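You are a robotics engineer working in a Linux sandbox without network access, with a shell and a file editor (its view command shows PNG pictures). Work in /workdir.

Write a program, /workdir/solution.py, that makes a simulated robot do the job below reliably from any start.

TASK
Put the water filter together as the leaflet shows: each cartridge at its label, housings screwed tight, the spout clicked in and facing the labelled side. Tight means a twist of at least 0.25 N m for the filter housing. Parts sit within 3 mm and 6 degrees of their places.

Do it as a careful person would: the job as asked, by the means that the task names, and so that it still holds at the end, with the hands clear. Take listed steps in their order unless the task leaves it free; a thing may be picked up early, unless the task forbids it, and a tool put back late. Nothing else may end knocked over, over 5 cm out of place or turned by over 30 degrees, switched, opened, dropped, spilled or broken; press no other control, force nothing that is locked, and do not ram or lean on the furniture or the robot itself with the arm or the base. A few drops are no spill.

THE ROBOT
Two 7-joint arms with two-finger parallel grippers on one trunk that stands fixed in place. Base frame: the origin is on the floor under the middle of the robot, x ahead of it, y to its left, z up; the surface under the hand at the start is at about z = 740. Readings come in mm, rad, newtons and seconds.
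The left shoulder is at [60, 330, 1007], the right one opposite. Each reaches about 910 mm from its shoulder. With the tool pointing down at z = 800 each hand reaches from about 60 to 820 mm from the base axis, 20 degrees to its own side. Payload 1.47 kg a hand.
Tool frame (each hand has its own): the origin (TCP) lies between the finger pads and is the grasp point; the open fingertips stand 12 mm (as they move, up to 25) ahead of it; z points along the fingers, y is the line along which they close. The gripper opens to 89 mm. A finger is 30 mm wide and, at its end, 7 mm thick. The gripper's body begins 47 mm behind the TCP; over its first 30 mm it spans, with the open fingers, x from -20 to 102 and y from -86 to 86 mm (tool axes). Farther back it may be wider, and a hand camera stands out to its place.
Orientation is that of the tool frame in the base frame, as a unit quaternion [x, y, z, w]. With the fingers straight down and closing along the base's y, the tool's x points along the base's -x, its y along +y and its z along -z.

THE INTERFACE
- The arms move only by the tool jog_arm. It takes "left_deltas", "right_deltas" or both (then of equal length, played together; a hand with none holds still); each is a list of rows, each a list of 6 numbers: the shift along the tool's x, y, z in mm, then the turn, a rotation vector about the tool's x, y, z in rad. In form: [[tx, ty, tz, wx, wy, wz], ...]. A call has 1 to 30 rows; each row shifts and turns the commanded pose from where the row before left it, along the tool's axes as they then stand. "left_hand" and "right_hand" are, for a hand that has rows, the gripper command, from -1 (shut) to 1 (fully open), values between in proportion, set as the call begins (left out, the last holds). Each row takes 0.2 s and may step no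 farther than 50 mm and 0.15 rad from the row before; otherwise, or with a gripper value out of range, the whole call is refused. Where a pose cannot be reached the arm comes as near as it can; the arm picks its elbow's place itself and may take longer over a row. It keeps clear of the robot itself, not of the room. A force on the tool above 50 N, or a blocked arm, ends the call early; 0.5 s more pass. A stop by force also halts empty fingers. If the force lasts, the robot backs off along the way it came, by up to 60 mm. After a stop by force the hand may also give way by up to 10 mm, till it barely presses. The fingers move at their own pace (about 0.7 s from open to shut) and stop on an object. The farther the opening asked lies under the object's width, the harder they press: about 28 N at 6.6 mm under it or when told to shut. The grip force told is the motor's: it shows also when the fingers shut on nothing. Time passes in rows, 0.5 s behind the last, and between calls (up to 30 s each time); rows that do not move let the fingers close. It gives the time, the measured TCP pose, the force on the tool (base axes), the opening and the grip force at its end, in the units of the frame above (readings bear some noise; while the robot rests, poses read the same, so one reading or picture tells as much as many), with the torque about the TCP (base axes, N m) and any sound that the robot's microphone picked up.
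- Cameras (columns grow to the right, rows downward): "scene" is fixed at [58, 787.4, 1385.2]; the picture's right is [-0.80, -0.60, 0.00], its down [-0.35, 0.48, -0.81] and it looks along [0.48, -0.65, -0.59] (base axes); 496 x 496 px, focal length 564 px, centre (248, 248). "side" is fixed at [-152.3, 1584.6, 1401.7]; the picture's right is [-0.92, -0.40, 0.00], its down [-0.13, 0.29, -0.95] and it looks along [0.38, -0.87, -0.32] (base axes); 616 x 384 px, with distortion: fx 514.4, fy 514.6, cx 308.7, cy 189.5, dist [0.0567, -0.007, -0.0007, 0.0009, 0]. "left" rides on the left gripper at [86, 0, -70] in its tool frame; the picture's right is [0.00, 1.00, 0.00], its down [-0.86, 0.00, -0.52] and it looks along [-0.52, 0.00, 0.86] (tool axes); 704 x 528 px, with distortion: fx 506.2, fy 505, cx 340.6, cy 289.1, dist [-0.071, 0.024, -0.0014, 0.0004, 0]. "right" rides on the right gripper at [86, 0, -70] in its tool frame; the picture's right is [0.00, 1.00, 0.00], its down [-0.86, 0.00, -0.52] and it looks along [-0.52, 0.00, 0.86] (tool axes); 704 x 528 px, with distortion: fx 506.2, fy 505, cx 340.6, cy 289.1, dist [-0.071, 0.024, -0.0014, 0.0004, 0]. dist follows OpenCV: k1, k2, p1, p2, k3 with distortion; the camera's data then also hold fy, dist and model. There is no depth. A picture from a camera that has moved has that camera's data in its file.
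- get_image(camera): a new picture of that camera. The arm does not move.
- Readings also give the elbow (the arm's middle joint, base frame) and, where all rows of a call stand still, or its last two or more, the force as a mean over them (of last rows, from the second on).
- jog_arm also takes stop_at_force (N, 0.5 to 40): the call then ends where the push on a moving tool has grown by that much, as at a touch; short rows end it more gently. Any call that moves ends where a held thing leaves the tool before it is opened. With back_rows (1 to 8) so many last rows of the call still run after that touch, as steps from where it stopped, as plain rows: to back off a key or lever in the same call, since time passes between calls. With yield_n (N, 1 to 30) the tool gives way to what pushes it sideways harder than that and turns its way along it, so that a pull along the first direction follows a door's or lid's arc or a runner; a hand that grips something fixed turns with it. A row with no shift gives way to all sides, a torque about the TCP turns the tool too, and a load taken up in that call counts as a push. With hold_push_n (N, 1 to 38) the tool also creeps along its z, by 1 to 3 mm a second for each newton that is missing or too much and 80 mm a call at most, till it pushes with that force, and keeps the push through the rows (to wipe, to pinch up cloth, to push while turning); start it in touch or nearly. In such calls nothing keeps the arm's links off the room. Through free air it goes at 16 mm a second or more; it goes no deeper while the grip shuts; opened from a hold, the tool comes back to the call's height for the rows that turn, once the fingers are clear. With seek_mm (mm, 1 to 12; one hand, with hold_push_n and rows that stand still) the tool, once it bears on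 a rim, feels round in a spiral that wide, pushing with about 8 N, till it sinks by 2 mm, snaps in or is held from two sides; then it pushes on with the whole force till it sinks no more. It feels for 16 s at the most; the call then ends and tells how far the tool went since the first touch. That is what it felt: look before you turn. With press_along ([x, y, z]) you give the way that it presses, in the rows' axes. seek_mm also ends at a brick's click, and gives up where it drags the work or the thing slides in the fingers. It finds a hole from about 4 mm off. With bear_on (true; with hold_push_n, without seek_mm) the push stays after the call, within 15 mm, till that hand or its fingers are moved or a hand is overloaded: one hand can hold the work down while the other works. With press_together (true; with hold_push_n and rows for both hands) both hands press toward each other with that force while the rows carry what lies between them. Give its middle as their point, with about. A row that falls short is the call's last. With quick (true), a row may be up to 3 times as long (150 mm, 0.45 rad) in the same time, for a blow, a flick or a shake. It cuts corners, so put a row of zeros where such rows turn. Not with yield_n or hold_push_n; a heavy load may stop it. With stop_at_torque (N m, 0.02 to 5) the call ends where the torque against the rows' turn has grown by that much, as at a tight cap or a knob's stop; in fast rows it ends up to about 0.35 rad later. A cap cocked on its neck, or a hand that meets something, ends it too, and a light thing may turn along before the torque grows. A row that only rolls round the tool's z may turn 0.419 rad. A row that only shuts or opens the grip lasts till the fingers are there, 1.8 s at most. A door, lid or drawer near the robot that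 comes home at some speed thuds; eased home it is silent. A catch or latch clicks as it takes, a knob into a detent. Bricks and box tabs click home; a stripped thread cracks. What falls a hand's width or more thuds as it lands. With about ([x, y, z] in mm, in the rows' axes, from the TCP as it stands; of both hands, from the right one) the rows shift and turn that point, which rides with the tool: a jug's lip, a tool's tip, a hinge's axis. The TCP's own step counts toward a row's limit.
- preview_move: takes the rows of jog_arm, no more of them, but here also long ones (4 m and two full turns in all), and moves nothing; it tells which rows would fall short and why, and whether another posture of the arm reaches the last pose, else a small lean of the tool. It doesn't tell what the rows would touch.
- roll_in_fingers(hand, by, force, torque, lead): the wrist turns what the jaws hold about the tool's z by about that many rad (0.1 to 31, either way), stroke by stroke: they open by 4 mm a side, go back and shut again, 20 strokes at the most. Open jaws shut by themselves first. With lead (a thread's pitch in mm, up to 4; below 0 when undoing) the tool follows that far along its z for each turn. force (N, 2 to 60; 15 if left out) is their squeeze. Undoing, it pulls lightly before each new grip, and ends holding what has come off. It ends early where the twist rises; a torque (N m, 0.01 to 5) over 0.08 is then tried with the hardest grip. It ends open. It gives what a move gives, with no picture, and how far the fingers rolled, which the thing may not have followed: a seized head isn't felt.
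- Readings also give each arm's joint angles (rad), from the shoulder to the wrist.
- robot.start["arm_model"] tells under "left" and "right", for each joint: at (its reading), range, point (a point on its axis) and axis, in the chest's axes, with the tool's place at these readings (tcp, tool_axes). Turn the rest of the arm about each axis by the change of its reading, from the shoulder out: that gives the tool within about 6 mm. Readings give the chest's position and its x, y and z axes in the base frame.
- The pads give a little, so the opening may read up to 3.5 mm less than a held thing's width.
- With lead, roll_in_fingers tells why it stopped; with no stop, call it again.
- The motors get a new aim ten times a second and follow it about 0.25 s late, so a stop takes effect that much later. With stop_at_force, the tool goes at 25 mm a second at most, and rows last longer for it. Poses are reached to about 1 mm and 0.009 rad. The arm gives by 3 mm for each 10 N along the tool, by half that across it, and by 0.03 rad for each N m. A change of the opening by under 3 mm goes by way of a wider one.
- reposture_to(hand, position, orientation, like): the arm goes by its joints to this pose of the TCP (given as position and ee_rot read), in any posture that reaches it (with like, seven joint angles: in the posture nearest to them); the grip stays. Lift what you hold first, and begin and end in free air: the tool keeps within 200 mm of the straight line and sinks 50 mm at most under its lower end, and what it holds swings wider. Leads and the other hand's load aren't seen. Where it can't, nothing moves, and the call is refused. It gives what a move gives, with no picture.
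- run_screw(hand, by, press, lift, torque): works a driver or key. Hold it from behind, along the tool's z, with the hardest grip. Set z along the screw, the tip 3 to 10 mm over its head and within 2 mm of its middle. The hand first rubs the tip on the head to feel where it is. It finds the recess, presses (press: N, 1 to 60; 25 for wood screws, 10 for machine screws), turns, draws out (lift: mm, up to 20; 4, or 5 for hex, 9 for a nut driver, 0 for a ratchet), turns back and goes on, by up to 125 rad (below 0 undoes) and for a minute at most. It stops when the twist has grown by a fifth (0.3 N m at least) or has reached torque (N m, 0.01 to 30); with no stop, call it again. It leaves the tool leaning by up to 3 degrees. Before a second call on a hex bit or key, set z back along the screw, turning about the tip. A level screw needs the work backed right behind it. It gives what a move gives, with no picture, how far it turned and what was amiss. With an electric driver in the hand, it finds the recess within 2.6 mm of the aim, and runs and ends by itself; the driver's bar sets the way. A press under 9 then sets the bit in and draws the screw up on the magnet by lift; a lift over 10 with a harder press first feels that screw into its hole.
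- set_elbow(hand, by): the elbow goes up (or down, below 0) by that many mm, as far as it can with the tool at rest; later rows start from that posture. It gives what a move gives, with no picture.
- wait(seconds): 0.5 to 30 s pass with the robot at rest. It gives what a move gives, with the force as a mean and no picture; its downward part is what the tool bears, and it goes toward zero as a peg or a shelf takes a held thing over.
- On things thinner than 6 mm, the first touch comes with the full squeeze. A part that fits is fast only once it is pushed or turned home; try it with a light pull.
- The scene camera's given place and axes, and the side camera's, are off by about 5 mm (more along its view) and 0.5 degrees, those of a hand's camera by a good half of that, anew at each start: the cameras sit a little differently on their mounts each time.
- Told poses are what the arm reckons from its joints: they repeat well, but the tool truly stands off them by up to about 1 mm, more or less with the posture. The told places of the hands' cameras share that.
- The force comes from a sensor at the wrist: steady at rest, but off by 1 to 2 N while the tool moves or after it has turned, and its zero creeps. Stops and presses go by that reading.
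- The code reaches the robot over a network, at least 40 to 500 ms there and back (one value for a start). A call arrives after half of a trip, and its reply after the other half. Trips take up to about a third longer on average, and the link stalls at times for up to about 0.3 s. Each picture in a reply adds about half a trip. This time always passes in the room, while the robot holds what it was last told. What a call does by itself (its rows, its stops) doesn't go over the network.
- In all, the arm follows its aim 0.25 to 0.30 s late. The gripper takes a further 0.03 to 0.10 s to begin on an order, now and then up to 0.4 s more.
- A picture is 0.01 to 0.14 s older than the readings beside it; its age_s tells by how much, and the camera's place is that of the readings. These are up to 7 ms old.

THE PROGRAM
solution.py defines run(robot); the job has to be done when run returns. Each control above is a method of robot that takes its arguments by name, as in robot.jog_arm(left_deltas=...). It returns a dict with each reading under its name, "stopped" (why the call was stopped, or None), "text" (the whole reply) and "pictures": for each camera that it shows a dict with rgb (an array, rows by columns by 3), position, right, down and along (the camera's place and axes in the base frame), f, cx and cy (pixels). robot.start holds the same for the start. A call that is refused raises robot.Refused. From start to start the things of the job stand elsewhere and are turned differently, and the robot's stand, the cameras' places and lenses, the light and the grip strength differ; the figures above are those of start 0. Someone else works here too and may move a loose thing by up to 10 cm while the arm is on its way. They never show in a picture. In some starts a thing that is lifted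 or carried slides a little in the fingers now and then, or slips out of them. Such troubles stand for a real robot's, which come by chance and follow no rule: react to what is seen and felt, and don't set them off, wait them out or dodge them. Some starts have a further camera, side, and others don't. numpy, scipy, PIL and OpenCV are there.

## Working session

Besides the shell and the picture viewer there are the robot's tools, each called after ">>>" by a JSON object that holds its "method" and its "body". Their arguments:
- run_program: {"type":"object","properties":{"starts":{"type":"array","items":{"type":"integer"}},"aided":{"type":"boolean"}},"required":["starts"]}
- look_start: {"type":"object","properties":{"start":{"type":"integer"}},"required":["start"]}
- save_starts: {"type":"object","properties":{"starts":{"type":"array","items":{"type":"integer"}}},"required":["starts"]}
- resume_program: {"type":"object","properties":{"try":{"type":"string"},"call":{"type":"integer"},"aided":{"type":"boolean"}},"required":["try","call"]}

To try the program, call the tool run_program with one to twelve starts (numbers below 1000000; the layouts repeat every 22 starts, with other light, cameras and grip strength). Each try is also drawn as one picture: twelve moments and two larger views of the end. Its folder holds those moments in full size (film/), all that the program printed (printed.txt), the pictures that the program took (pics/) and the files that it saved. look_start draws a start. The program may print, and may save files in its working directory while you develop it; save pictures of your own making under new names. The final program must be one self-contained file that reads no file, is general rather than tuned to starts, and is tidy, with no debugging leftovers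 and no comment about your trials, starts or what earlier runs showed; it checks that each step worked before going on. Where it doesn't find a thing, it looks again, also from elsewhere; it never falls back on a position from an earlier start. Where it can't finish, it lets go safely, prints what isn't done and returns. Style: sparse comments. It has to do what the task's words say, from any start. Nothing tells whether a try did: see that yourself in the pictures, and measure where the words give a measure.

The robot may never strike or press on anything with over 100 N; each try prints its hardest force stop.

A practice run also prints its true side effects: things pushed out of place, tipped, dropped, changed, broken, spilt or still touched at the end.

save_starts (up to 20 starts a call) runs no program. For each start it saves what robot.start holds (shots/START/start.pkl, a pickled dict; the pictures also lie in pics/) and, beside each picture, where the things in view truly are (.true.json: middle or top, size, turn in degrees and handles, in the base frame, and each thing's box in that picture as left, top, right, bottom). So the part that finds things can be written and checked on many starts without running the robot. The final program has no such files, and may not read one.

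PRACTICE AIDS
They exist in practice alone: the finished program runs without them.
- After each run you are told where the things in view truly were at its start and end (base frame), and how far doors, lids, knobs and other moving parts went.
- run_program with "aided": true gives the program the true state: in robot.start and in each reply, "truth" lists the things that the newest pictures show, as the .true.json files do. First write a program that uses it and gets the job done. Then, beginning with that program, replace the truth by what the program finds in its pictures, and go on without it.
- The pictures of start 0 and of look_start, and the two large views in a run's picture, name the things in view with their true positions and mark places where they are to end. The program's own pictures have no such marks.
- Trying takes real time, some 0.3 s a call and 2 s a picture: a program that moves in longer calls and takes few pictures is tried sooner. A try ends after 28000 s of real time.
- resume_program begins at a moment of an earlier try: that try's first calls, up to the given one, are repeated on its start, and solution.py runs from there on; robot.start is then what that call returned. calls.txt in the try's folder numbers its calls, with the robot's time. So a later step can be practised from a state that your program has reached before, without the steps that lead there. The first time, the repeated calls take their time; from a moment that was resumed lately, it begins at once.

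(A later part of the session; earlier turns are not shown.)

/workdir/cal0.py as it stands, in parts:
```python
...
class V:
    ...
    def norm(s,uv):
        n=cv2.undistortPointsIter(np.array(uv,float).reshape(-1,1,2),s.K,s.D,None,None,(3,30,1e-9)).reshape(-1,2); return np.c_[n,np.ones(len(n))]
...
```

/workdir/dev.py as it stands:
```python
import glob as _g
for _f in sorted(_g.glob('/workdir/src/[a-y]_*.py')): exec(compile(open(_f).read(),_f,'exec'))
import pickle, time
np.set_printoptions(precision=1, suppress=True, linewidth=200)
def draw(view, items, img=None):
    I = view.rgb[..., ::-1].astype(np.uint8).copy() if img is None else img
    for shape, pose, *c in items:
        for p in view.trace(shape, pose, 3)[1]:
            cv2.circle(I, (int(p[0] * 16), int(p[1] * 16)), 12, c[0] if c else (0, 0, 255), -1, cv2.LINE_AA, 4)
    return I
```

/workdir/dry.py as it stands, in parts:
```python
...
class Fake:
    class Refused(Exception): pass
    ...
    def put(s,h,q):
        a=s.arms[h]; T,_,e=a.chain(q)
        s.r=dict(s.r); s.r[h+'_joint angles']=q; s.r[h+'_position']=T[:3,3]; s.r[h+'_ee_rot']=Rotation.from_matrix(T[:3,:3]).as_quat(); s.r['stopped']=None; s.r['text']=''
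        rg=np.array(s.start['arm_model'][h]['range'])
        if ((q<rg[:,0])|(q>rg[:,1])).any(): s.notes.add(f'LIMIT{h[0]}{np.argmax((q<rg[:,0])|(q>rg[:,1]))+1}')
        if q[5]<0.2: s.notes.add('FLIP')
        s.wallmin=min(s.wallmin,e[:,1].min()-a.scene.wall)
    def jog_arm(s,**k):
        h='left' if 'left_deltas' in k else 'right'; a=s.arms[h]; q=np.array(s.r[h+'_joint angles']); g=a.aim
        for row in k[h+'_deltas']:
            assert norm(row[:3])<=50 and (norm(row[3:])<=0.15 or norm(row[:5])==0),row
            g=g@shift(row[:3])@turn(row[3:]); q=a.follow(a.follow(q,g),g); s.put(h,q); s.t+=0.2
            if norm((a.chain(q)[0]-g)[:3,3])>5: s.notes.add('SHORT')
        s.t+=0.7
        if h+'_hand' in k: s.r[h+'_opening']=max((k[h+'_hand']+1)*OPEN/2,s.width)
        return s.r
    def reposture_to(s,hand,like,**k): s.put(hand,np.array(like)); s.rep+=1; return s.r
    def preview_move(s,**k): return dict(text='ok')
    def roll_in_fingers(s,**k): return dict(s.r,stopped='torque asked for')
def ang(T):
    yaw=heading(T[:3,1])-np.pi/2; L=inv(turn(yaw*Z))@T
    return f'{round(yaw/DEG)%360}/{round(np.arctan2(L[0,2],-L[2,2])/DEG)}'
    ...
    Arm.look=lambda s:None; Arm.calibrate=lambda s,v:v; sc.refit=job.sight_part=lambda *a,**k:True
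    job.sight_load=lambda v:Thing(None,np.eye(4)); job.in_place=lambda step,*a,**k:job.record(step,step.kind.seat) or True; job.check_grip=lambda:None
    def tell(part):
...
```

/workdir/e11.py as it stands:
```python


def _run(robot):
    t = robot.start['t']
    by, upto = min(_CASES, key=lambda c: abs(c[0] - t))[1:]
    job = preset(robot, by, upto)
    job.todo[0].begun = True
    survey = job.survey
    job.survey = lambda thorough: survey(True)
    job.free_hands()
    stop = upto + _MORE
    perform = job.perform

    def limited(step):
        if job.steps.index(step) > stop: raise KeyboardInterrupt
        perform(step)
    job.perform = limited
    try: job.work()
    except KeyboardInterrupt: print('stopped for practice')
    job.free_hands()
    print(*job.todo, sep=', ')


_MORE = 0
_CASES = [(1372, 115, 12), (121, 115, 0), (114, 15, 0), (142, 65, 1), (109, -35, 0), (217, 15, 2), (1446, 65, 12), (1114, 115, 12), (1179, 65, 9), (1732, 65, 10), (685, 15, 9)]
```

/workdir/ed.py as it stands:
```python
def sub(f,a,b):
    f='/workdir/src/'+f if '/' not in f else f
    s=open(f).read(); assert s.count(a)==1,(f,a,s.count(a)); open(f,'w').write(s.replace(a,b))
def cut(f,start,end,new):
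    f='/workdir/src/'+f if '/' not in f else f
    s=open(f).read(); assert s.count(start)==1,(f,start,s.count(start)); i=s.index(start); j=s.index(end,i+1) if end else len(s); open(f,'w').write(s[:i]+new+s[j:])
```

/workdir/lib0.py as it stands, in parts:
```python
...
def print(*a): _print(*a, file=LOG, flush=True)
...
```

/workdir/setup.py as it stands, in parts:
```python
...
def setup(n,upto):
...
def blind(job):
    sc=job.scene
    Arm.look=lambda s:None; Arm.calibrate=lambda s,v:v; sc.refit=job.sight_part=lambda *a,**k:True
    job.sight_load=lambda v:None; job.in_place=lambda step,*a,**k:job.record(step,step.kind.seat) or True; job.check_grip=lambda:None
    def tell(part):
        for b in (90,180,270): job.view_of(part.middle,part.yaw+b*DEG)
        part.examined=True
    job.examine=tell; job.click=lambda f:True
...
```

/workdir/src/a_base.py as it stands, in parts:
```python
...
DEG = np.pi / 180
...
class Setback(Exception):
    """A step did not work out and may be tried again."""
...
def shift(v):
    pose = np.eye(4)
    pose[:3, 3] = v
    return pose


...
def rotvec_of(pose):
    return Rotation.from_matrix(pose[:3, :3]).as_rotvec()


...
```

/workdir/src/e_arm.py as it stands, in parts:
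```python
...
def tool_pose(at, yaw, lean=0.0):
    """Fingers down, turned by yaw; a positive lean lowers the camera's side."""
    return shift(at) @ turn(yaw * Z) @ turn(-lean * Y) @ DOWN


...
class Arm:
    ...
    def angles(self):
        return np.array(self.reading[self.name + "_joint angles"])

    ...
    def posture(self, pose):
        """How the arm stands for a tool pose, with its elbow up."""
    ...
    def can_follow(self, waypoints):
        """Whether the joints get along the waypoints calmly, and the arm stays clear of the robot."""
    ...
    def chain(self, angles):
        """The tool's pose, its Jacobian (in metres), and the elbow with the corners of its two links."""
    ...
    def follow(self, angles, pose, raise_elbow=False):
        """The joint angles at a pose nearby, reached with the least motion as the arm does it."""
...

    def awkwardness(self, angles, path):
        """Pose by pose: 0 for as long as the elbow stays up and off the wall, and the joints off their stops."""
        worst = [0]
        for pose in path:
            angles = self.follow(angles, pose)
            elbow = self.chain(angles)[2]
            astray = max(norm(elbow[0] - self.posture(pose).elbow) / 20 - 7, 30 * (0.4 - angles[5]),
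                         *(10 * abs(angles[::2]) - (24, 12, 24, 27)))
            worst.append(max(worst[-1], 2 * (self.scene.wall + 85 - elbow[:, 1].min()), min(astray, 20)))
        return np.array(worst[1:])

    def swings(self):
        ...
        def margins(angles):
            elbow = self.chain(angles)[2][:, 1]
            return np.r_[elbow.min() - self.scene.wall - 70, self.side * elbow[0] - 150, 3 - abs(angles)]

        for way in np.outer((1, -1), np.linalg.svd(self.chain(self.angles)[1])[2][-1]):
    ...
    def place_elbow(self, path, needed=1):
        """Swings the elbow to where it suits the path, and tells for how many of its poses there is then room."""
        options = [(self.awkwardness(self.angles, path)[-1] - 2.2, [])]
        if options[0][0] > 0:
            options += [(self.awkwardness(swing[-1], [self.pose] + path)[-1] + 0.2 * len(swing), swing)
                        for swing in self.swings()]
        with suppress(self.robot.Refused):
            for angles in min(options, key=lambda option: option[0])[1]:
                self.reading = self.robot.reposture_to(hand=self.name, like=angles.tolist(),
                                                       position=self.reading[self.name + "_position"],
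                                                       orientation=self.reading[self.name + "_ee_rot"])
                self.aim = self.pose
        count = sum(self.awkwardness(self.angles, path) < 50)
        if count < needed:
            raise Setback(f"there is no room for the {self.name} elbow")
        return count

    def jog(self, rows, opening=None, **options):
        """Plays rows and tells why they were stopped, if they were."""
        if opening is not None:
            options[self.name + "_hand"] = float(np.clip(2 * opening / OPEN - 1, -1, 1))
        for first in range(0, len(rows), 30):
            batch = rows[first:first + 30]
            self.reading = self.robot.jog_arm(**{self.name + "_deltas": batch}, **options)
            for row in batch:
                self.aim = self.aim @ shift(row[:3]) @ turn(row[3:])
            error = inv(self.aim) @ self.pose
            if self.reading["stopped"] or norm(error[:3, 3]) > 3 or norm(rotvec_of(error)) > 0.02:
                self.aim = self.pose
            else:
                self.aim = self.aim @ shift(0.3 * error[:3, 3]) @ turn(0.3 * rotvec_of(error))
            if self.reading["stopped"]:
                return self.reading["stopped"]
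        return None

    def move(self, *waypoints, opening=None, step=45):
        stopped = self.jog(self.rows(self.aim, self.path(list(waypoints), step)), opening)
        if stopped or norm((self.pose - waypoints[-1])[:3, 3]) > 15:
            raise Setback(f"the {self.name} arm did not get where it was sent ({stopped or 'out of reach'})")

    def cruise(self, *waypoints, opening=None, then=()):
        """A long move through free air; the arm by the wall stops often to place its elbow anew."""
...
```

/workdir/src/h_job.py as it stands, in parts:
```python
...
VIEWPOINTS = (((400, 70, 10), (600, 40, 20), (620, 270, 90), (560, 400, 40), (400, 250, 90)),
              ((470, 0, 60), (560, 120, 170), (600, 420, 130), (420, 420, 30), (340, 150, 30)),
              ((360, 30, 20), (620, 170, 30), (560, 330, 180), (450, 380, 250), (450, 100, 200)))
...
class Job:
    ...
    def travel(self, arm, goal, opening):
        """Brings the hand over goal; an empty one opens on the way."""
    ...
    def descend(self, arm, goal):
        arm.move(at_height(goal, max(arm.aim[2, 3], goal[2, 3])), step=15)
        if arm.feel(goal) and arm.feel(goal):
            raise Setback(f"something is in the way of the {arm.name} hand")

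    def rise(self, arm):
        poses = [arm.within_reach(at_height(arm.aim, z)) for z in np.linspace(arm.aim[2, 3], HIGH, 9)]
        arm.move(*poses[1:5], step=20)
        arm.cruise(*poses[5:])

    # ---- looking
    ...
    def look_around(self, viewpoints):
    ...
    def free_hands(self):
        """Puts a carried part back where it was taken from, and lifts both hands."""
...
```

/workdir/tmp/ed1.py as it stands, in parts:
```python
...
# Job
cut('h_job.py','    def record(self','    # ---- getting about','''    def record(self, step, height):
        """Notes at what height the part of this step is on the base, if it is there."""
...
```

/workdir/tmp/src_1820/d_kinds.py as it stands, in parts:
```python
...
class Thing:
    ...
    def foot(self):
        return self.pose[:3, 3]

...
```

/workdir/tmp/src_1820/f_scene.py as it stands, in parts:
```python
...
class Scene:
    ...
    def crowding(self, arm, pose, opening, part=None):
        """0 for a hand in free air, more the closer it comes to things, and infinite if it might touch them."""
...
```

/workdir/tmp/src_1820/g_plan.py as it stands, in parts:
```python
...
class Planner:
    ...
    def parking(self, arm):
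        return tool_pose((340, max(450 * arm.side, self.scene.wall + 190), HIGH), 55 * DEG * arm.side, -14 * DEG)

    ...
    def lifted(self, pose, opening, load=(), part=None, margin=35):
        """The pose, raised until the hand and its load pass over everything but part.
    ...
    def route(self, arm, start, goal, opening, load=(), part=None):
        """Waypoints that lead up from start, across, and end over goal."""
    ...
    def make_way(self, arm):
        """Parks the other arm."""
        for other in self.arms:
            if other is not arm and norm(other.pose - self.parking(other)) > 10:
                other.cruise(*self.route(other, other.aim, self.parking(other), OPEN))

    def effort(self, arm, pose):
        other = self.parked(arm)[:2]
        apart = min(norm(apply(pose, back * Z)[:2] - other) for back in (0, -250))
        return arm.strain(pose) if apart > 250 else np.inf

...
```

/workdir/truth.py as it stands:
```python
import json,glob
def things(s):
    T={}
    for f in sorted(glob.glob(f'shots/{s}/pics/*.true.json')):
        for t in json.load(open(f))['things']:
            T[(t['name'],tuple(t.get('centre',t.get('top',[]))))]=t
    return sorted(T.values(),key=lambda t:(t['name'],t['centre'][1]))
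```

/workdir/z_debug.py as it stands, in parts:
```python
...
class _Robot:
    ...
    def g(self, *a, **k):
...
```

```bash
cd /workdir; sed -i 's/path)\[-1\] - 2.2, \[\])/path)[-1] - 2, [])/' src/e_arm.py; cat > tmp/a.py <<'E'
from ed import *
sub('/workdir/dry.py','''q=a.follow(a.follow(q,g),g); s.put(h,q)''','''q=s.clamp(a,a.follow(a.follow(q,g),g),g); s.put(h,q)''')
sub('/workdir/dry.py','''    def reposture_to(s,hand,like,**k): s.put(hand,np.array(like)); s.rep+=1; return s.r
''','''    def clamp(s,a,q,g):
        lo,hi=np.transpose(a.model['range']); lock=(q<lo)|(q>hi)
        if lock.any():
            s.notes.add(f'stop{a.name[0]}{np.argmax(lock)+1}'); q=q.clip(lo+1e-3,hi-1e-3)
            for _ in range(8):
                T,J,_=a.chain(q); J[:,lock]=0; e=np.r_[(g-T)[:3,3]/1000,rotvec_of(g@inv(T))]
                q=(q+0.8*J.T@np.linalg.solve(J@J.T+1e-4*np.eye(6),e)).clip(lo+1e-3,hi-1e-3)
        return q
    def reposture_to(s,hand,like,**k):
        if abs(s.arms[hand].chain(np.array(like))[2][0,1])<160: s.notes.add('refused'); raise s.Refused('no way')
        s.put(hand,np.array(like)); s.rep+=1; return s.r
''')
sub('/workdir/setup.py','job.sight_load=lambda v:None','job.sight_load=lambda v:Thing(None,np.eye(4))')
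E
./py tmp/a.py; cat > tmp/b.py <<'E'
from setup import *
# random low poses of the right arm in tight layouts, then rise / park / survey
for n in range(int(sys.argv[1]),int(sys.argv[2])):
    rng=np.random.default_rng(n); lay=[3,21,0,20][n%4]
    r,job,sc=setup(lay,8); blind(job); a=job.arms[1]; by=sc.base.foot[1]; out=[]; r.notes=set(); r.wallmin=999; r.rep=0
    try:
        if n==0:
            r.put('right',np.array([2.3, 0.92, -1.24, 2.18, 0.43, 0.56, 1.16])); a.reading=r.r; a.aim=a.pose
        for k in range(3 if n else 0):
            while True:
                p=tool_pose((rng.uniform(280,620),by+rng.uniform(-350,60),770),rng.uniform(0,6.3),rng.uniform(-45,45)*DEG)
                if job.planner.effort(a,p)+sc.crowding(a,p,60)<6 and job.planner.effort(a,job.planner.lifted(p,60))<6 and a.can_follow([*job.planner.route(a,a.aim,p,60),p]): break
            out.append(f'{p[:2,3].round()}{ang(p)}')
            job.travel(a,p,60); job.descend(a,p); a.move(shift(50*Z)@a.aim)
        if n%2==0: out.append('free'); job.free_hands()
        out.append('park'); job.planner.make_way(job.arms[0]); out.append(str(a.angles[:3].round(1)))
        out.append('look'); job.look_around(VIEWPOINTS[n%3]); job.planner.make_way(job.arms[0]); out.append(str(a.angles[:3].round(1)))
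    except (Setback,r.Refused) as e: out.append('FAIL '+str(e))
    print(n,by,*out,*r.notes,'| wall',round(r.wallmin),'rep',r.rep,flush=True)
E
(timeout 500 ./py tmp/b.py 0 20 > tmp/o1 2>&1 &  timeout 500 ./py tmp/b.py 20 40 > tmp/o2 2>&1; wait); cat tmp/o1 tmp/o2
```

```text
0 165.0 free park [ 2.6  0.6 -2.7] look [ 0.  -0.5  0.1] stopr1 refused | wall 93 rep 16
1 165.0 [386. -11.]299/-8 [ 467. -174.]272/3 [392. 138.]109/-4 park [-0.  -0.5  0.1] look [-0.2 -0.6  0.2] | wall 86 rep 3
2 115.0 [388. 144.]170/17 [ 316. -192.]73/35 [287. 107.]36/-4 free park [-0.1 -0.5  0. ] look [ 0.1 -0.5 -0.1] | wall 109 rep 5
3 115.0 [ 309. -138.]289/7 [312. -57.]173/-31 [290.  55.]135/-37 park [ 0.1 -0.5 -0.1] look [ 0.1 -0.6 -0.1] | wall 89 rep 7
4 165.0 [426. 138.]355/-12 [304. 102.]190/18 [310.  79.]134/0 free park [-0.1 -0.6  0.2] look [-0.  -0.5  0.1] | wall 88 rep 5
5 165.0 [298. -28.]147/-41 [408. 105.]123/29 [358. 172.]182/20 park [-0.1 -0.6  0.2] look [ 0.  -0.5  0.1] | wall 81 rep 12
6 115.0 [422. 129.]164/4 [309.  65.]295/-27 [365.  64.]4/-10 free park [ 0.3 -0.6 -0.3] look [ 0.1 -0.5 -0.1] | wall 88 rep 4
7 115.0 [382. 123.]2/29 [ 406. -233.]300/-31 [371. 126.]184/31 park [ 0.2 -0.6 -0.2] look [ 0.3 -0.6 -0.2] | wall 97 rep 0
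8 165.0 [367.  57.]218/13 [311.  66.]166/-33 [334.  -7.]321/-27 free park [-0.2 -0.6  0.2] look [-0.  -0.5  0.1] | wall 87 rep 4
9 165.0 [289.  -6.]175/-39 [282. 156.]355/26 [387. 104.]108/22 park [-0.1 -0.5  0.2] look [-0.1 -0.5  0.1] | wall 85 rep 11
10 115.0 [435.  68.]209/-4 [295.  22.]90/-7 [413. 132.]84/-5 free park [ 0.2 -0.6 -0.1] look [ 0.3 -0.6 -0.2] | wall 100 rep 1
11 115.0 [330. 146.]25/-33 [308. 132.]155/-32 [334. 174.]166/17 park [ 0.3 -0.6 -0.2] look [ 0.1 -0.6 -0.1] | wall 93 rep 6
12 165.0 [287. 203.]49/9 [445. 165.]182/-38 [418. 178.]113/4 free park [-0.2 -0.6  0.2] look [-0.1 -0.5  0.2] | wall 86 rep 5
13 165.0 [364. 133.]353/3 [322.  63.]270/22 [335.  44.]158/-45 park FAIL there is no room for the right elbow stopr2 stopr3 LIMITr2 | wall 48 rep 11
14 115.0 [358.  32.]351/-18 [437. 131.]199/-7 [472. -49.]207/-3 free park [ 0.2 -0.6 -0.2] look [ 0.  -0.5 -0. ] | wall 109 rep 7
15 115.0 [ 306. -134.]129/-30 [299. -44.]0/-9 [352. -67.]94/-27 park [ 0.1 -0.5 -0.1] look [ 0.2 -0.6 -0.1] | wall 91 rep 6
16 165.0 [ 406. -161.]252/12 [347.   4.]222/0 [328. 175.]157/-34 free park [ 2.8  0.6 -2.8] look [ 0.  -0.5  0.1] stopr1 refused | wall 84 rep 19
17 165.0 [353. -27.]155/10 [490.  41.]258/-1 [282. -65.]135/13 park [-0.1 -0.5  0.1] look [ 0.  -0.5  0.1] | wall 93 rep 9
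18 115.0 [ 323. -228.]69/-9 [290. 153.]95/1 [349.  40.]1/-7 free park [-0.6 -0.6  0.4] look [-0.3 -0.6  0.2] | wall 101 rep 6
19 115.0 [386.  59.]282/3 [386. 141.]335/-6 [337. 100.]189/16 park [ 0.1 -0.5 -0.1] look [ 0.1 -0.6 -0.1] | wall 114 rep 1
20 165.0 [368.  68.]251/18 [401. -38.]329/35 [367.   2.]290/2 free park [ 0.1 -0.5  0.1] look [ 0.1 -0.5  0. ] | wall 86 rep 3
21 165.0 [ 355. -109.]344/-14 [430.  84.]159/-45 [368.   9.]275/10 park [-0.1 -0.6  0.2] look [-0.1 -0.5  0.1] | wall 84 rep 1
22 115.0 [317.  54.]310/20 [422.  14.]214/-2 [394.  48.]250/24 free park [-0.1 -0.5  0. ] look [ 0.  -0.5 -0. ] | wall 112 rep 0
23 115.0 [302. -49.]109/-10 [286.  33.]196/32 [318. -48.]120/-9 park [ 0.4 -0.6 -0.3] look [ 0.2 -0.6 -0.2] | wall 85 rep 7
24 165.0 [392. -19.]207/1 [294. -49.]137/-29 [438.   2.]330/9 free park [ 0.  -0.5  0.1] look [ 0.1 -0.5  0. ] | wall 84 rep 2
25 165.0 [ 335. -185.]78/-12 [ 408. -128.]244/5 [290.  74.]275/8 park [-0.  -0.5  0.1] look [-0.2 -0.6  0.2] | wall 84 rep 5
26 115.0 [302.  22.]244/34 [360.  68.]247/-1 [394.  83.]143/11 free park [ 0.3 -0.6 -0.3] look [ 0.2 -0.6 -0.2] | wall 90 rep 5
27 115.0 [282. 173.]146/13 [410. 116.]76/1 [ 307. -229.]217/26 park [ 0.1 -0.5 -0.1] look [ 0.1 -0.6 -0.1] | wall 126 rep 1
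28 165.0 [309. 116.]173/-19 [303.  97.]347/10 [358. 125.]340/13 free park [-0.3 -0.6  0.3] look [-0.2 -0.6  0.3] | wall 84 rep 4
29 165.0 [288. -87.]284/11 [359. -75.]138/6 [389. 202.]193/-1 park [-0.2 -0.6  0.2] look [ 0.  -0.5  0.1] | wall 92 rep 10
30 115.0 [ 382. -168.]344/-21 [321.  27.]86/-4 [285. 137.]326/-41 free park [-0.8 -0.7  0.5] look [-0.4 -0.6  0.2] | wall 112 rep 1
31 115.0 [ 390. -218.]162/12 [359. -74.]151/-41 [423. 114.]171/-21 park [ 0.3 -0.6 -0.2] look [ 0.4 -0.6 -0.3] | wall 84 rep 2
32 165.0 [334.  50.]136/-16 [487. 186.]3/-4 [331. -51.]132/8 free park [-0.1 -0.6  0.2] look [ 0.  -0.5  0.1] | wall 94 rep 8
33 165.0 [ 416. -156.]339/-18 [371. -64.]194/19 [ 310. -154.]108/-33 park [ 0.1 -0.5  0. ] look [-0.2 -0.6  0.2] | wall 87 rep 9
34 115.0 [286.  11.]341/-9 [362. 165.]204/13 [383.  77.]118/4 free park [ 0.2 -0.6 -0.2] look [ 0.3 -0.6 -0.2] | wall 98 rep 3
35 115.0 [ 471. -186.]229/3 [376. -36.]104/-19 [295. -39.]140/12 park [ 0.3 -0.6 -0.2] look [ 0.1 -0.6 -0.1] | wall 92 rep 5
36 165.0 [341. -22.]323/-9 [ 364. -127.]119/-8 [ 336. -150.]172/26 free park [-0.1 -0.5  0.1] look [-0.  -0.5  0.1] | wall 88 rep 3
37 165.0 [388.  -0.]354/-39 [ 342. -141.]306/18 [ 410. -174.]94/-15 park [-0.1 -0.5  0.1] look [-0.3 -0.6  0.3] | wall 84 rep 5
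38 115.0 [376.  78.]1/0 [434.  51.]107/-3 [397.  79.]288/4 free park [ 0.1 -0.6 -0.1] look [ 0.3 -0.6 -0.2] | wall 101 rep 5
39 115.0 [361.  98.]10/5 [359.  66.]187/30 [ 343. -142.]354/-4 park [ 0.3 -0.6 -0.2] look [ 0.  -0.5 -0. ] | wall 85 rep 1
```

```bash
cd /workdir; cat > tmp/a.py <<'E'
from ed import *
cut('e_arm.py','    def awkwardness(','    def jog(','''    def outlook(self, angles, path, needed):
        """The cost of the best first stretch of a path, and the number of its poses.

        It is 0 if all along the path the elbow stays up and off the wall, and the joints off their stops.
        """
        worst, stretches = 0, []
        for count, pose in enumerate(path, 1):
            angles = self.follow(angles, pose)
            elbow = self.chain(angles)[2]
            astray = max(norm(elbow[0] - self.posture(pose).elbow) / 20 - 7, 30 * (0.4 - angles[5]),
                         *(10 * abs(angles[::2]) - (24, 12, 24, 27)))
            worst = max(worst, 2 * (self.scene.wall + 85 - elbow[:, 1].min()), min(astray, 20))
            stretches.append((worst + min(len(path) - count, 20) / 2 if worst < 50 else np.inf, count))
        return min(stretches[needed - 1:])

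    def swings(self):
        """Series of joint angles that swing the elbow, with the tool at rest, between the wall and the trunk."""
        def margins(angles):
            elbow = self.chain(angles)[2]
            return np.r_[elbow[:, 1].min() - self.scene.wall - 70, self.side * elbow[0, 1] - 170,
                         220 - norm(elbow[0] - self.posture(self.pose).elbow), 3 - abs(angles)]

        for way in np.outer((1, -1), np.linalg.svd(self.chain(self.angles)[1])[2][-1]):
            swing = [self.angles]
            while len(swing) < 12:
                idle = np.linalg.svd(self.chain(swing[-1])[1])[2][-1]
                way = idle * np.sign(idle @ way)
                swing.append(self.follow(swing[-1] + 0.5 * way, self.pose))
                if (margins(swing[-1]) < margins(swing[-2]).clip(max=0)).any():
                    break
                yield swing[1:]

    def place_elbow(self, path, needed=1):
        """Swings the elbow to where it suits the path, and tells for how many of the poses that will do."""
        options = [(self.outlook(self.angles, path, needed)[0] - 2, [])]
        if options[0][0] > 0:
            options += [(self.outlook(swing[-1], path, needed)[0] + 0.2 * len(swing), swing) for swing in self.swings()]
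        with suppress(self.robot.Refused):
            for angles in min(options, key=lambda option: option[0])[1]:
                self.reading = self.robot.reposture_to(hand=self.name, like=angles.tolist(),
                                                       position=self.reading[self.name + "_position"],
                                                       orientation=self.reading[self.name + "_ee_rot"])
                self.aim = self.pose
        cost, count = self.outlook(self.angles, path, needed)
        if cost == np.inf:
            raise Setback(f"there is no room for the {self.name} elbow")
        return count

''')
sub('/workdir/tmp/b.py',"rng.uniform(0,6.3),rng.uniform(-45,45)*DEG)","rng.uniform(0,6.3),rng.uniform(-45,45)*DEG) if n<40 or k<2 else tool_pose((rng.uniform(300,420),rng.uniform(-50,200),770),rng.uniform(130,200)*DEG,rng.uniform(-50,-20)*DEG)")
E
./py tmp/a.py; (timeout 550 ./py tmp/b.py 0 40 > tmp/o1 2>&1 &  timeout 550 ./py tmp/b.py 40 80 > tmp/o2 2>&1; wait); cat tmp/o1 tmp/o2 | sed 's/\[[^]]*\][0-9]*\/-\?[0-9]* \[[^]]*\][0-9]*\/-\?[0-9]* //'
```

```text
0 165.0 free park [-0.2 -0.6  0.2] look [-0.1 -0.6  0.2] | wall 85 rep 17
1 165.0 [392. 138.]109/-4 park [ 0.1 -0.5  0.1] look [-0.2 -0.6  0.2] | wall 87 rep 3
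2 115.0 [287. 107.]36/-4 free park [-0.1 -0.5  0. ] look [ 0.  -0.5 -0. ] | wall 89 rep 5
3 115.0 [290.  55.]135/-37 park [ 0.1 -0.6 -0.1] look [ 0.2 -0.6 -0.2] | wall 84 rep 6
4 165.0 [310.  79.]134/0 free park [-0.2 -0.6  0.3] look [-0.1 -0.6  0.2] | wall 87 rep 5
5 165.0 [358. 172.]182/20 park [-0.2 -0.6  0.3] look [-0.2 -0.6  0.2] | wall 78 rep 10
6 115.0 [365.  64.]4/-10 free park [ 0.2 -0.6 -0.2] look [ 0.3 -0.6 -0.2] | wall 103 rep 3
7 115.0 [371. 126.]184/31 park [ 0.2 -0.6 -0.2] look [ 0.3 -0.6 -0.2] | wall 97 rep 0
8 165.0 [334.  -7.]321/-27 free park [-0.2 -0.6  0.2] look [-0.1 -0.5  0.2] | wall 87 rep 4
9 165.0 [387. 104.]108/22 park [-0.1 -0.5  0.1] look [-0.  -0.5  0.1] | wall 72 rep 9
10 115.0 [413. 132.]84/-5 free park [ 0.1 -0.6 -0.1] look [ 0.2 -0.6 -0.2] | wall 87 rep 1
11 115.0 [334. 174.]166/17 park [ 0.3 -0.6 -0.2] look [ 0.1 -0.6 -0.1] | wall 86 rep 6
12 165.0 [418. 178.]113/4 free park [-0.2 -0.6  0.3] look [-0.2 -0.6  0.2] | wall 86 rep 5
13 165.0 [335.  44.]158/-45 park [-0.2 -0.6  0.2] look [-0.1 -0.5  0.2] | wall 87 rep 7
14 115.0 [472. -49.]207/-3 free park [ 0.2 -0.6 -0.2] look [ 0.  -0.5 -0. ] | wall 86 rep 7
15 115.0 [352. -67.]94/-27 park [ 0.  -0.5 -0. ] look [ 0.1 -0.6 -0.1] | wall 87 rep 6
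16 165.0 [328. 175.]157/-34 free park [-0.  -0.5  0.1] look [-0.2 -0.6  0.3] | wall 87 rep 6
17 165.0 [282. -65.]135/13 park [ 0.  -0.5  0.1] look [-0.2 -0.6  0.2] | wall 85 rep 8
18 115.0 [349.  40.]1/-7 free park [-0.6 -0.6  0.4] look [-0.3 -0.6  0.2] | wall 86 rep 6
19 115.0 [337. 100.]189/16 park [ 0.  -0.5 -0. ] look [ 0.1 -0.6 -0.1] | wall 94 rep 1
20 165.0 [367.   2.]290/2 free park [-0.1 -0.5  0.2] look [ 0.1 -0.5  0.1] | wall 86 rep 3
21 165.0 [368.   9.]275/10 park [-0.2 -0.6  0.2] look [-0.1 -0.6  0.2] | wall 85 rep 3
22 115.0 [394.  48.]250/24 free park [-0.1 -0.5  0. ] look [ 0.  -0.5 -0. ] | wall 113 rep 0
23 115.0 [318. -48.]120/-9 park [ 0.1 -0.6 -0.1] look [ 0.3 -0.6 -0.2] | wall 86 rep 6
24 165.0 [438.   2.]330/9 free park [-0.1 -0.6  0.2] look [-0.1 -0.5  0.1] | wall 86 rep 4
25 165.0 [290.  74.]275/8 park [-0.1 -0.6  0.2] look [-0.  -0.5  0.1] | wall 88 rep 4
26 115.0 [394.  83.]143/11 free park [ 0.3 -0.6 -0.3] look [ 0.2 -0.6 -0.2] | wall 90 rep 5
27 115.0 [ 307. -229.]217/26 park [ 0.  -0.5 -0. ] look [ 0.1 -0.5 -0.1] | wall 92 rep 1
28 165.0 [358. 125.]340/13 free park [-0.1 -0.6  0.2] look [-0.  -0.5  0.1] | wall 85 rep 4
29 165.0 [389. 202.]193/-1 park [-0.2 -0.6  0.2] look [-0.1 -0.5  0.2] | wall 85 rep 7
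30 115.0 [285. 137.]326/-41 free park [-0.8 -0.7  0.5] look [-0.6 -0.6  0.4] | wall 91 rep 1
31 115.0 [423. 114.]171/-21 park [ 0.3 -0.6 -0.2] look [ 0.4 -0.6 -0.3] | wall 84 rep 2
32 165.0 [331. -51.]132/8 free park [ 0.1 -0.5  0. ] look [ 0.1 -0.5  0. ] | wall 85 rep 7
33 165.0 [ 310. -154.]108/-33 park [-0.2 -0.6  0.3] look [-0.2 -0.6  0.2] | wall 86 rep 6
34 115.0 [383.  77.]118/4 free park [ 0.1 -0.6 -0.1] look [ 0.2 -0.6 -0.2] | wall 101 rep 3
35 115.0 [295. -39.]140/12 park [ 0.3 -0.6 -0.2] look [ 0.1 -0.5 -0.1] | wall 84 rep 5
36 165.0 [ 336. -150.]172/26 free park [ 0.1 -0.5  0. ] look [ 0.1 -0.5  0. ] | wall 87 rep 6
37 165.0 [ 410. -174.]94/-15 park [-0.2 -0.6  0.3] look [-0.1 -0.6  0.2] | wall 84 rep 4
38 115.0 [397.  79.]288/4 free park [ 0.1 -0.6 -0.1] look [ 0.2 -0.6 -0.2] | wall 85 rep 5
39 115.0 [ 343. -142.]354/-4 park [ 0.3 -0.6 -0.2] look [-0.  -0.5 -0. ] | wall 85 rep 1
40 165.0 [346.  58.]155/-42 free park [ 0.1 -0.5  0. ] look [-0.2 -0.6  0.2] | wall 85 rep 11
41 165.0 [406.  43.]159/-25 park [-0.1 -0.5  0.1] look [ 0.1 -0.5  0. ] | wall 85 rep 8
42 115.0 [337.  95.]142/-24 free park [ 0.4 -0.6 -0.3] look [ 0.1 -0.5 -0.1] | wall 85 rep 4
43 115.0 [358. 186.]172/-22 park [ 0.3 -0.6 -0.3] look [ 0.1 -0.5 -0.1] | wall 86 rep 7
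44 165.0 [402.  18.]144/-40 free park [-0.1 -0.6  0.2] look [ 0.  -0.5  0.1] | wall 87 rep 8
45 165.0 [385. 125.]167/-21 park [ 0.  -0.5  0.1] look [ 0.1 -0.5  0. ] | wall 85 rep 3
46 115.0 [377.  70.]165/-30 free park [-0.  -0.5 -0. ] look [ 0.1 -0.6 -0.1] | wall 87 rep 5
47 115.0 [328. -44.]134/-25 park [ 0.4 -0.6 -0.3] look [ 0.2 -0.6 -0.2] | wall 85 rep 8
48 165.0 [346. 126.]192/-45 free park [ 0.  -0.5  0.1] look [ 0.1 -0.5  0. ] | wall 84 rep 6
49 165.0 [302. -15.]185/-49 park [-0.1 -0.5  0.1] look [-0.3 -0.6  0.3] FLIP | wall 61 rep 10
50 115.0 [372.  56.]185/-45 free park [ 0.2 -0.6 -0.2] look [ 0.  -0.5 -0. ] | wall 87 rep 11
51 115.0 [416.  68.]152/-24 park [ 0.3 -0.6 -0.2] look [ 0.  -0.5 -0. ] | wall 93 rep 4
52 165.0 [318. 166.]169/-37 free park [-0.3 -0.6  0.3] look [-0.1 -0.6  0.2] | wall 85 rep 6
53 165.0 [394. 114.]173/-29 park [ 0.1 -0.5  0.1] look [ 0.1 -0.5  0. ] | wall 87 rep 10
54 115.0 [320. 113.]136/-41 free park [ 0.  -0.5 -0. ] look [ 0.1 -0.5 -0.1] | wall 91 rep 3
55 115.0 [333. 144.]172/-48 park [ 0.  -0.5 -0. ] look [ 0.1 -0.6 -0.1] | wall 87 rep 3
56 165.0 [360. 179.]170/-36 free park [-0.1 -0.5  0.1] look [ 0.1 -0.5  0. ] | wall 86 rep 7
57 165.0 [309.  13.]169/-35 park [ 0.1 -0.5  0. ] look [-0.2 -0.6  0.3] | wall 85 rep 10
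58 115.0 [403. 134.]163/-44 free park [ 0.4 -0.6 -0.3] look [ 0.1 -0.6 -0.1] | wall 86 rep 4
59 115.0 [329. -23.]154/-39 park [ 0.2 -0.6 -0.2] look [ 0.  -0.5 -0. ] | wall 86 rep 11
60 165.0 [314. -24.]168/-40 free park FAIL there is no room for the right elbow | wall 53 rep 2
61 165.0 [369. 114.]147/-36 park [ 0.1 -0.5  0. ] look [-0.2 -0.6  0.2] | wall 85 rep 5
62 115.0 [335. 179.]161/-34 free park [ 0.2 -0.6 -0.1] look [ 0.3 -0.6 -0.3] | wall 87 rep 5
63 115.0 [322.  44.]153/-40 park [ 0.2 -0.6 -0.1] look [ 0.2 -0.6 -0.2] | wall 88 rep 7
64 165.0 [330.  20.]170/-27 free park [ 0.  -0.5  0.1] look [-0.2 -0.6  0.2] | wall 85 rep 5
65 165.0 [413.  74.]156/-24 park [-0.  -0.5  0.1] look [-0.2 -0.6  0.3] | wall 80 rep 9
66 115.0 [329.  72.]151/-24 free park [ 0.  -0.5 -0.1] look [ 0.1 -0.6 -0.1] | wall 86 rep 4
67 115.0 [320.  -2.]158/-39 park [ 0.1 -0.5 -0.1] look [ 0.2 -0.6 -0.1] | wall 88 rep 6
68 165.0 [403. 149.]183/-44 free park [-0.2 -0.6  0.2] look [-0.1 -0.5  0.2] | wall 79 rep 15
69 165.0 [399. 120.]181/-48 park [-0.2 -0.6  0.2] look [-0.1 -0.6  0.2] | wall 84 rep 10
70 115.0 [344.  55.]171/-47 free park [ 0.2 -0.6 -0.2] look [ 0.3 -0.6 -0.2] | wall 88 rep 5
71 115.0 [341.   1.]178/-38 park [ 0.2 -0.6 -0.1] look [ 0.3 -0.6 -0.3] | wall 90 rep 10
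72 165.0 [317.  34.]167/-32 free park [-0.1 -0.6  0.2] look [-0.1 -0.5  0.2] | wall 82 rep 10
73 165.0 [412.  86.]141/-39 park [-0.2 -0.6  0.2] look [-0.1 -0.5  0.2] | wall 86 rep 4
74 115.0 [328. 175.]166/-23 free park [ 0.2 -0.6 -0.1] look [ 0.3 -0.6 -0.3] | wall 89 rep 7
75 115.0 [416. 155.]172/-50 park [ 0.2 -0.6 -0.2] look [ 0.3 -0.6 -0.2] | wall 100 rep 5
76 165.0 [310. 111.]149/-46 free park [ 0.1 -0.5  0. ] look [-0.2 -0.6  0.2] | wall 83 rep 11
77 165.0 [341.  38.]157/-47 park [-0.1 -0.6  0.2] look [ 0.  -0.5  0.1] | wall 86 rep 11
78 115.0 [342.  64.]192/-42 free park [ 0.1 -0.6 -0.1] look [ 0.2 -0.6 -0.2] | wall 87 rep 7
79 115.0 [326. 115.]130/-34 park [ 0.2 -0.6 -0.2] look [ 0.3 -0.6 -0.2] | wall 97 rep 1
```

```bash
cd /workdir; cat > tmp/a.py <<'E'
from ed import *
sub('h_job.py','''        arm.move(*poses[1:5], step=20)
        arm.cruise(*poses[5:])
''','''        arm.move(*poses[1:3], step=20)
        arm.cruise(*poses[3:])
''')
E
./py tmp/a.py; sed -e "s/    except (Setback,r.Refused) as e: out.append('FAIL '+str(e))/    except (Setback,r.Refused) as e:\n        import traceback; traceback.print_exc(); print(a.angles.round(2),a.pose[:3,3],a.chain(a.angles)[2].round(),[s[-1].round(1) for s in a.swings()])/" tmp/b.py > tmp/c.py; ./py tmp/c.py 60 61; ./py tmp/c.py 49 50
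```

```text
[ 0.2 -0.7  0.8  2.3 -0.1  1.1  1.1] [ 314.9  -29.3 1090. ] [[-105. -327. 1254.]
 [-126. -368. 1230.]
 [-121. -292. 1322.]] []
60 165.0 [380.  20.]0/4 [306.  20.]14/-1 [314. -24.]168/-40 free park | wall 62 rep 2
49 165.0 [403.  58.]141/11 [407. 110.]337/6 [302. -15.]185/-49 park [-0.1 -0.5  0.1] look [-0.3 -0.6  0.3] FLIP | wall 61 rep 10Traceback (most recent call last):
  File "/workdir/tmp/c.py", line 16, in <module>
    out.append('park'); job.planner.make_way(job.arms[0]); out.append(str(a.angles[:3].round(1)))
                        ~~~~~~~~~~~~~~~~~~~~^^^^^^^^^^^^^
  File "/workdir/src/g_plan.py", line 92, in make_way
    other.cruise(*self.route(other, other.aim, self.parking(other), OPEN))
    ~~~~~~~~~~~~^^^^^^^^^^^^^^^^^^^^^^^^^^^^^^^^^^^^^^^^^^^^^^^^^^^^^^^^^^
  File "/workdir/src/e_arm.py", line 256, in cruise
    count = min(leg, self.place_elbow(ahead[:2 * leg]))
                     ~~~~~~~~~~~~~~~~^^^^^^^^^^^^^^^^^
  File "/workdir/src/e_arm.py", line 225, in place_elbow
    raise Setback(f"there is no room for the {self.name} elbow")
dev.Setback: there is no room for the right elbow
```

```bash
cd /workdir; cat >> tmp/c.py <<'E'
q=a.angles; print(a.posture(a.pose))
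path=a.path([job.planner.parking(a)])
for way in np.outer((1, -1), np.linalg.svd(a.chain(q)[1])[2][-1]):
    s=[q]
    for i in range(8):
        idle = np.linalg.svd(a.chain(s[-1])[1])[2][-1]
        way = idle * np.sign(idle @ way)
        s.append(a.follow(s[-1] + 0.5 * way, a.pose))
        c=a.chain(s[-1])[2]
        print(i,s[-1].round(2).tolist(),c[0].round(),round(c[:,1].min()-sc.wall),round(norm(c[0]-a.posture(a.pose).elbow)),a.outlook(s[-1],path[:12],1))
E
./py tmp/c.py 60 61 2>/dev/null
```

```text
[ 0.2 -0.7  0.8  2.3 -0.1  1.1  1.1] [ 314.9  -29.3 1090. ] [[-105. -327. 1254.]
 [-126. -368. 1230.]
 [-121. -292. 1322.]] []
60 165.0 [380.  20.]0/4 [306.  20.]14/-1 [314. -24.]168/-40 free park | wall 62 rep 2
Posture(wrist=array([ 148.8,  -73.3, 1283. ]), elbow=array([  34.1, -405. , 1293.9]), roll=np.float64(-1.547733642526963), bend=np.float64(0.9611552436640767))
0 [0.49, -0.56, 0.57, 2.3, -0.38, 1.11, 1.31] [ -59. -361. 1278.] 26 104 (inf, 1)
1 [0.83, -0.48, 0.32, 2.29, -0.56, 1.19, 1.46] [ -14. -386. 1290.] 0 52 (inf, 1)
2 [1.18, -0.45, 0.04, 2.27, -0.69, 1.28, 1.56] [  28. -403. 1294.] -17 6 (inf, 1)
3 [1.55, -0.46, -0.25, 2.25, -0.81, 1.38, 1.66] [  71. -415. 1292.] -30 38 (inf, 1)
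4 [1.91, -0.53, -0.51, 2.24, -0.93, 1.51, 1.75] [ 120. -422. 1283.] -38 89 (inf, 1)
5 [2.26, -0.66, -0.72, 2.21, -1.06, 1.69, 1.85] [ 180. -422. 1263.] -38 151 (inf, 1)
6 [2.56, -0.86, -0.83, 2.19, -1.2, 1.93, 1.94] [ 247. -406. 1226.] -21 224 (inf, 1)
7 [2.83, -1.1, -0.85, 2.17, -1.36, 2.22, 2.02] [ 305. -368. 1172.] 19 299 (inf, 1)
0 [-0.04, -0.9, 0.9, 2.32, 0.12, 1.05, 0.9] [-147. -282. 1216.] 108 232 (np.float64(9.26393313300586), 2)
1 [-0.24, -1.12, 0.96, 2.3, 0.41, 1.12, 0.66] [-173. -230. 1162.] 161 302 (np.float64(9.744495419317099), 8)
2 [-0.42, -1.37, 0.96, 2.27, 0.68, 1.27, 0.44] [-178. -175. 1096.] 218 370 (np.float64(11.193674420329287), 12)
3 [-0.63, -1.62, 0.88, 2.24, 0.91, 1.48, 0.26] [-155. -125. 1027.] 271 431 (np.float64(14.316345503688858), 12)
4 [-0.86, -1.85, 0.73, 2.21, 1.09, 1.73, 0.13] [-106.  -86.  965.] 313 479 (np.float64(16.798572794591497), 12)
5 [-1.12, -2.02, 0.52, 2.19, 1.24, 1.99, 0.03] [-40. -63. 921.] 338 511 (np.float64(18.491490085962006), 12)
6 [-1.41, -2.12, 0.26, 2.17, 1.37, 2.24, -0.03] [ 30. -55. 897.] 347 529 (np.float64(19.452236518650807), 12)
7 [-1.72, -2.15, -0.02, 2.16, 1.49, 2.47, -0.07] [ 99. -59. 890.] 342 536 (np.float64(19.89565591802845), 12)
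```

```bash
cd /workdir; cat > tmp/a.py <<'E'
from ed import *
sub('e_arm.py','''            elbow = self.chain(angles)[2]
            return np.r_[elbow[:, 1].min() - self.scene.wall - 70, self.side * elbow[0, 1] - 170,
                         220 - norm(elbow[0] - self.posture(self.pose).elbow), 3 - abs(angles)]
''','''            elbow = self.chain(angles)[2][:, 1]
            return np.r_[elbow.min() - self.scene.wall - 70, self.side * elbow[0] - 170, 3 - abs(angles)]
''')
E
./py tmp/a.py; (timeout 400 ./py tmp/b.py 0 50 > tmp/o1 2>&1 &  timeout 400 ./py tmp/b.py 50 100 > tmp/o2 2>&1; wait); cat tmp/o1 tmp/o2 | wc -l; cat tmp/o1 tmp/o2 | grep -E "FAIL|stop|refused|FLIP|LIMIT|SHORT|wall [0-6][0-9] |Error"
```

```text
100
49 165.0 [403.  58.]141/11 [407. 110.]337/6 [302. -15.]185/-49 park [ 0.1 -0.5  0. ] look [-0.1 -0.6  0.2] FLIP | wall 84 rep 10
```

```bash
cd /workdir; (timeout 560 ./py dry.py 3 0 20 12 > tmp/o1 2>&1 &  timeout 560 ./py dry.py 21 14 13 10 > tmp/o2 2>&1; wait); cat tmp/o1 tmp/o2; sed -i 's/_CASES = \[/_CASES = [(895, 165, 8), /' e11.py; ./mkr 4; sed -n '463,474p' runs/036_start113/calls.txt
```

```text
3 165.0 13 sea:l2 sea:l2 sea:l8(210/-8>75/-8) sed:l1 car:l0 min:l0 bun:l1 bun:l1 bun:l2 hou:l2 hou:r1 hou:l1 hou:r3 spo:r4 | wall 60 rep 8 cpu 53
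0 115.0 13 sea:l2 sea:l2 sea:l3 sed:l0 car~:l4(179/32>255/-58) car:l1 min:l0 bun:l1 bun:l1 bun:l2 hou:l2 hou~:r5(0/38>180/-52) hou:l1 hou:r2 spo:r2 | wall 69 rep 15 cpu 67
20 115.0 13 sea:l2 sea:l2 sea:l3 sed:l1 car:l0 min:l1 bun:l1 bun:l1 bun:l1 hou:l5(285/16>210/16) hou:r3 hou:l1 hou:r2 spo:r2 | wall 89 rep 9 cpu 58
12 65.0 13 sea:l2 sea:l3 sea:r2 sed:l0 car:l1 min:l1 bun:l1 bun:l1 bun:l1 hou:l6(105/-16>120/-16) hou:r3 hou~:r3(175/-44>240/46) hou:r1 spo:r1 | wall 83 rep 10 cpu 52
21 165.0 13 sea:l2 sea:l2 sea:l2 sed:l0 car:l0 min~:l3(178/32>150/-58) min:l1 bun:l1 bun:l1 bun:l2 hou:l4 hou:l6(135/-16>240/-16) hou:r3 spo:r4 | wall 63 rep 13 cpu 41
14 65.0 13 sea:l3 sea:l4 sea:r5 sed:l0 car:l0 min:l1 bun:l1 bun:l1 bun~:l0(192/16>120/16) bun~:l1(300/38>120/-33) bun~:l1(120/32>105/-24) bun:l1 hou~:r3(179/10>180/10) hou~:l2(180/-44>30/46) hou:l0 hou:r3 hou:r2 spo:r1 | wall 92 rep 7 cpu 67
13 15.0 13 sea:l2 sea:r2 sea:l3 sed:l0 car:l0 min:l0 bun:l1 bun:l1 bun~:l4(164/14>135/-46) bun:l2 hou:r3 hou:r2 hou:r2 spo:r0 | wall 89 rep 4 cpu 47
10 15.0 13 sea:l2 sea:r2 sea:l3 sed:l1 car:l0 min:r0 bun:l1 bun:l1 bun:l1 hou:r3 hou:r2 hou~:r3(179/32>135/-58) hou:r1 spo:r0 | wall 87 rep 4 cpu 49
463 889.3 s reposture_to
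464 890.5 s reposture_to
465 891.6 s reposture_to
466 892.8 s reposture_to
467 894.0 s reposture_to
468 894.8 s jog_arm
469 897.0 s jog_arm
470 898.0 s jog_arm
471 903.4 s jog_arm
472 905.1 s set_elbow
473 906.2 s set_elbow
474 907.4 s set_elbow
```

```bash
cd /workdir; cat > tmp/a.py <<'E'
from ed import *
sub('/workdir/dry.py','''        s.wallmin=min(s.wallmin,e[:,1].min()-a.scene.wall)
''','''        s.wallmin=min(s.wallmin,e[:,1].min()-a.scene.wall)
        if e[:,1].min()-a.scene.wall<72:
            import traceback; s.notes.add(f'W{e[:,1].min()-a.scene.wall:.0f}@{s.t:.0f}'+'>'.join(f.name for f in traceback.extract_stack()[-7:-3]))
''')
E
./py tmp/a.py; (timeout 560 ./py dry.py 3 0 > tmp/o1 2>&1 &  timeout 560 ./py dry.py 21 > tmp/o2 2>&1; wait); cat tmp/o1 tmp/o2
```

```text
3 165.0 13 sea:l2 !W60@2<module>>unwind sea:l2 sea:l8(210/-8>75/-8) sed:l1 car:l0 min:l0 bun:l1 bun:l1 bun:l2 hou:l2 hou:r1 hou:l1 hou:r3 spo:r4 | wall 60 rep 8 cpu 55
0 115.0 13 sea:l2 !W69@2<module>>unwind sea:l2 sea:l3 sed:l0 car~:l4(179/32>255/-58) car:l1 min:l0 bun:l1 bun:l1 bun:l2 hou:l2 hou~:r5(0/38>180/-52) hou:l1 hou:r2 spo:r2 | wall 69 rep 15 cpu 76
21 165.0 13 sea:l2 !W63@2<module>>unwind sea:l2 sea:l2 sed:l0 car:l0 min~:l3(178/32>150/-58) min:l1 bun:l1 bun:l1 bun:l2 hou:l4 hou:l6(135/-16>240/-16) hou:r3 spo:r4 | wall 63 rep 13 cpu 39
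```

>>> {"method": "resume_program", "body": {"try": "033_start113", "call": 467}}

```text
start 113: the program ran to its end; ended at 1049 s after 85 calls; force stops 0; side effects: none; picture: runs/037_start113/film.png
truly, at the start (base frame, mm): housing seal middle [718.0, 265.0, 758.0], turned -90.0 degrees; sediment cartridge middle [352.0, 450.0, 792.0], turned -124.0 degrees; cartridge bung middle [528.0, 488.0, 763.0], turned -64.0 degrees; housing seal middle [718.0, 165.0, 758.0], turned -90.0 degrees; carbon cartridge middle [508.0, 592.0, 800.0], turned -74.0 degrees; cartridge bung middle [488.0, 255.0, 763.0], turned -35.0 degrees; housing seal middle [718.0, 65.0, 758.0], turned -90.0 degrees; mineral cartridge middle [539.0, 399.0, 800.0], turned -70.0 degrees; cartridge bung middle [709.0, 435.0, 763.0], turned 91.0 degrees; filter housing middle [499.0, -92.0, 820.0], turned 169.0 degrees; filter housing middle [611.0, -217.0, 820.0], turned 105.0 degrees; filter housing middle [690.0, -31.0, 820.0], turned 167.0 degrees; filter spout middle [710.0, -148.0, 852.0], turned -160.0 degrees; filter base middle [593.0, 165.0, 783.0], turned -90.0 degrees; prep board middle [613.0, 165.0, 757.0], turned -90.0 degrees
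truly, at the end (base frame, mm): housing seal middle [593.0, 275.0, 783.0], turned -97.0 degrees; sediment cartridge middle [593.0, 275.0, 851.0], turned -154.0 degrees; cartridge bung middle [593.0, 189.0, 907.0], turned -95.0 degrees; housing seal middle [593.0, 190.0, 783.0], turned -141.0 degrees; carbon cartridge middle [593.0, 190.0, 851.0], turned 179.0 degrees; cartridge bung middle [594.0, 105.0, 907.0], turned 83.0 degrees; housing seal middle [593.0, 105.0, 783.0], turned -70.0 degrees; mineral cartridge middle [593.0, 105.0, 851.0], turned -145.0 degrees; cartridge bung middle [593.0, 275.0, 907.0], turned 77.0 degrees; filter housing middle [499.0, -92.0, 820.0], turned 170.0 degrees; filter housing middle [611.0, -217.0, 820.0], turned 105.0 degrees; filter housing middle [690.0, -31.0, 820.0], turned 167.0 degrees; filter spout middle [709.0, -149.0, 852.0], turned -160.0 degrees; filter base middle [593.0, 165.0, 783.0], turned -90.0 degrees; prep board middle [613.0, 165.0, 757.0], turned -90.0 degrees; leaflet middle [883.0, 165.0, 873.0], turned -90.0 degrees
stopped for practice
housing at place 1, housing at place 2, housing at place 3, spout
t 1049 cpu 46 calls 85 wall 102
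```

```bash
cd /workdir; ./mk final && cp solution.py tmp/solution_1915.py && rm -rf tmp/src_1915 && cp -r src tmp/src_1915; wc -l solution.py; awk 'length>120' solution.py | wc -l; grep -n "awkwardness\|DEBUG\|truth\|open(" solution.py; python3 -m pyflakes solution.py 2>&1 | head
```

```text
1912 solution.py
0
python3.13: No module named pyflakes
```

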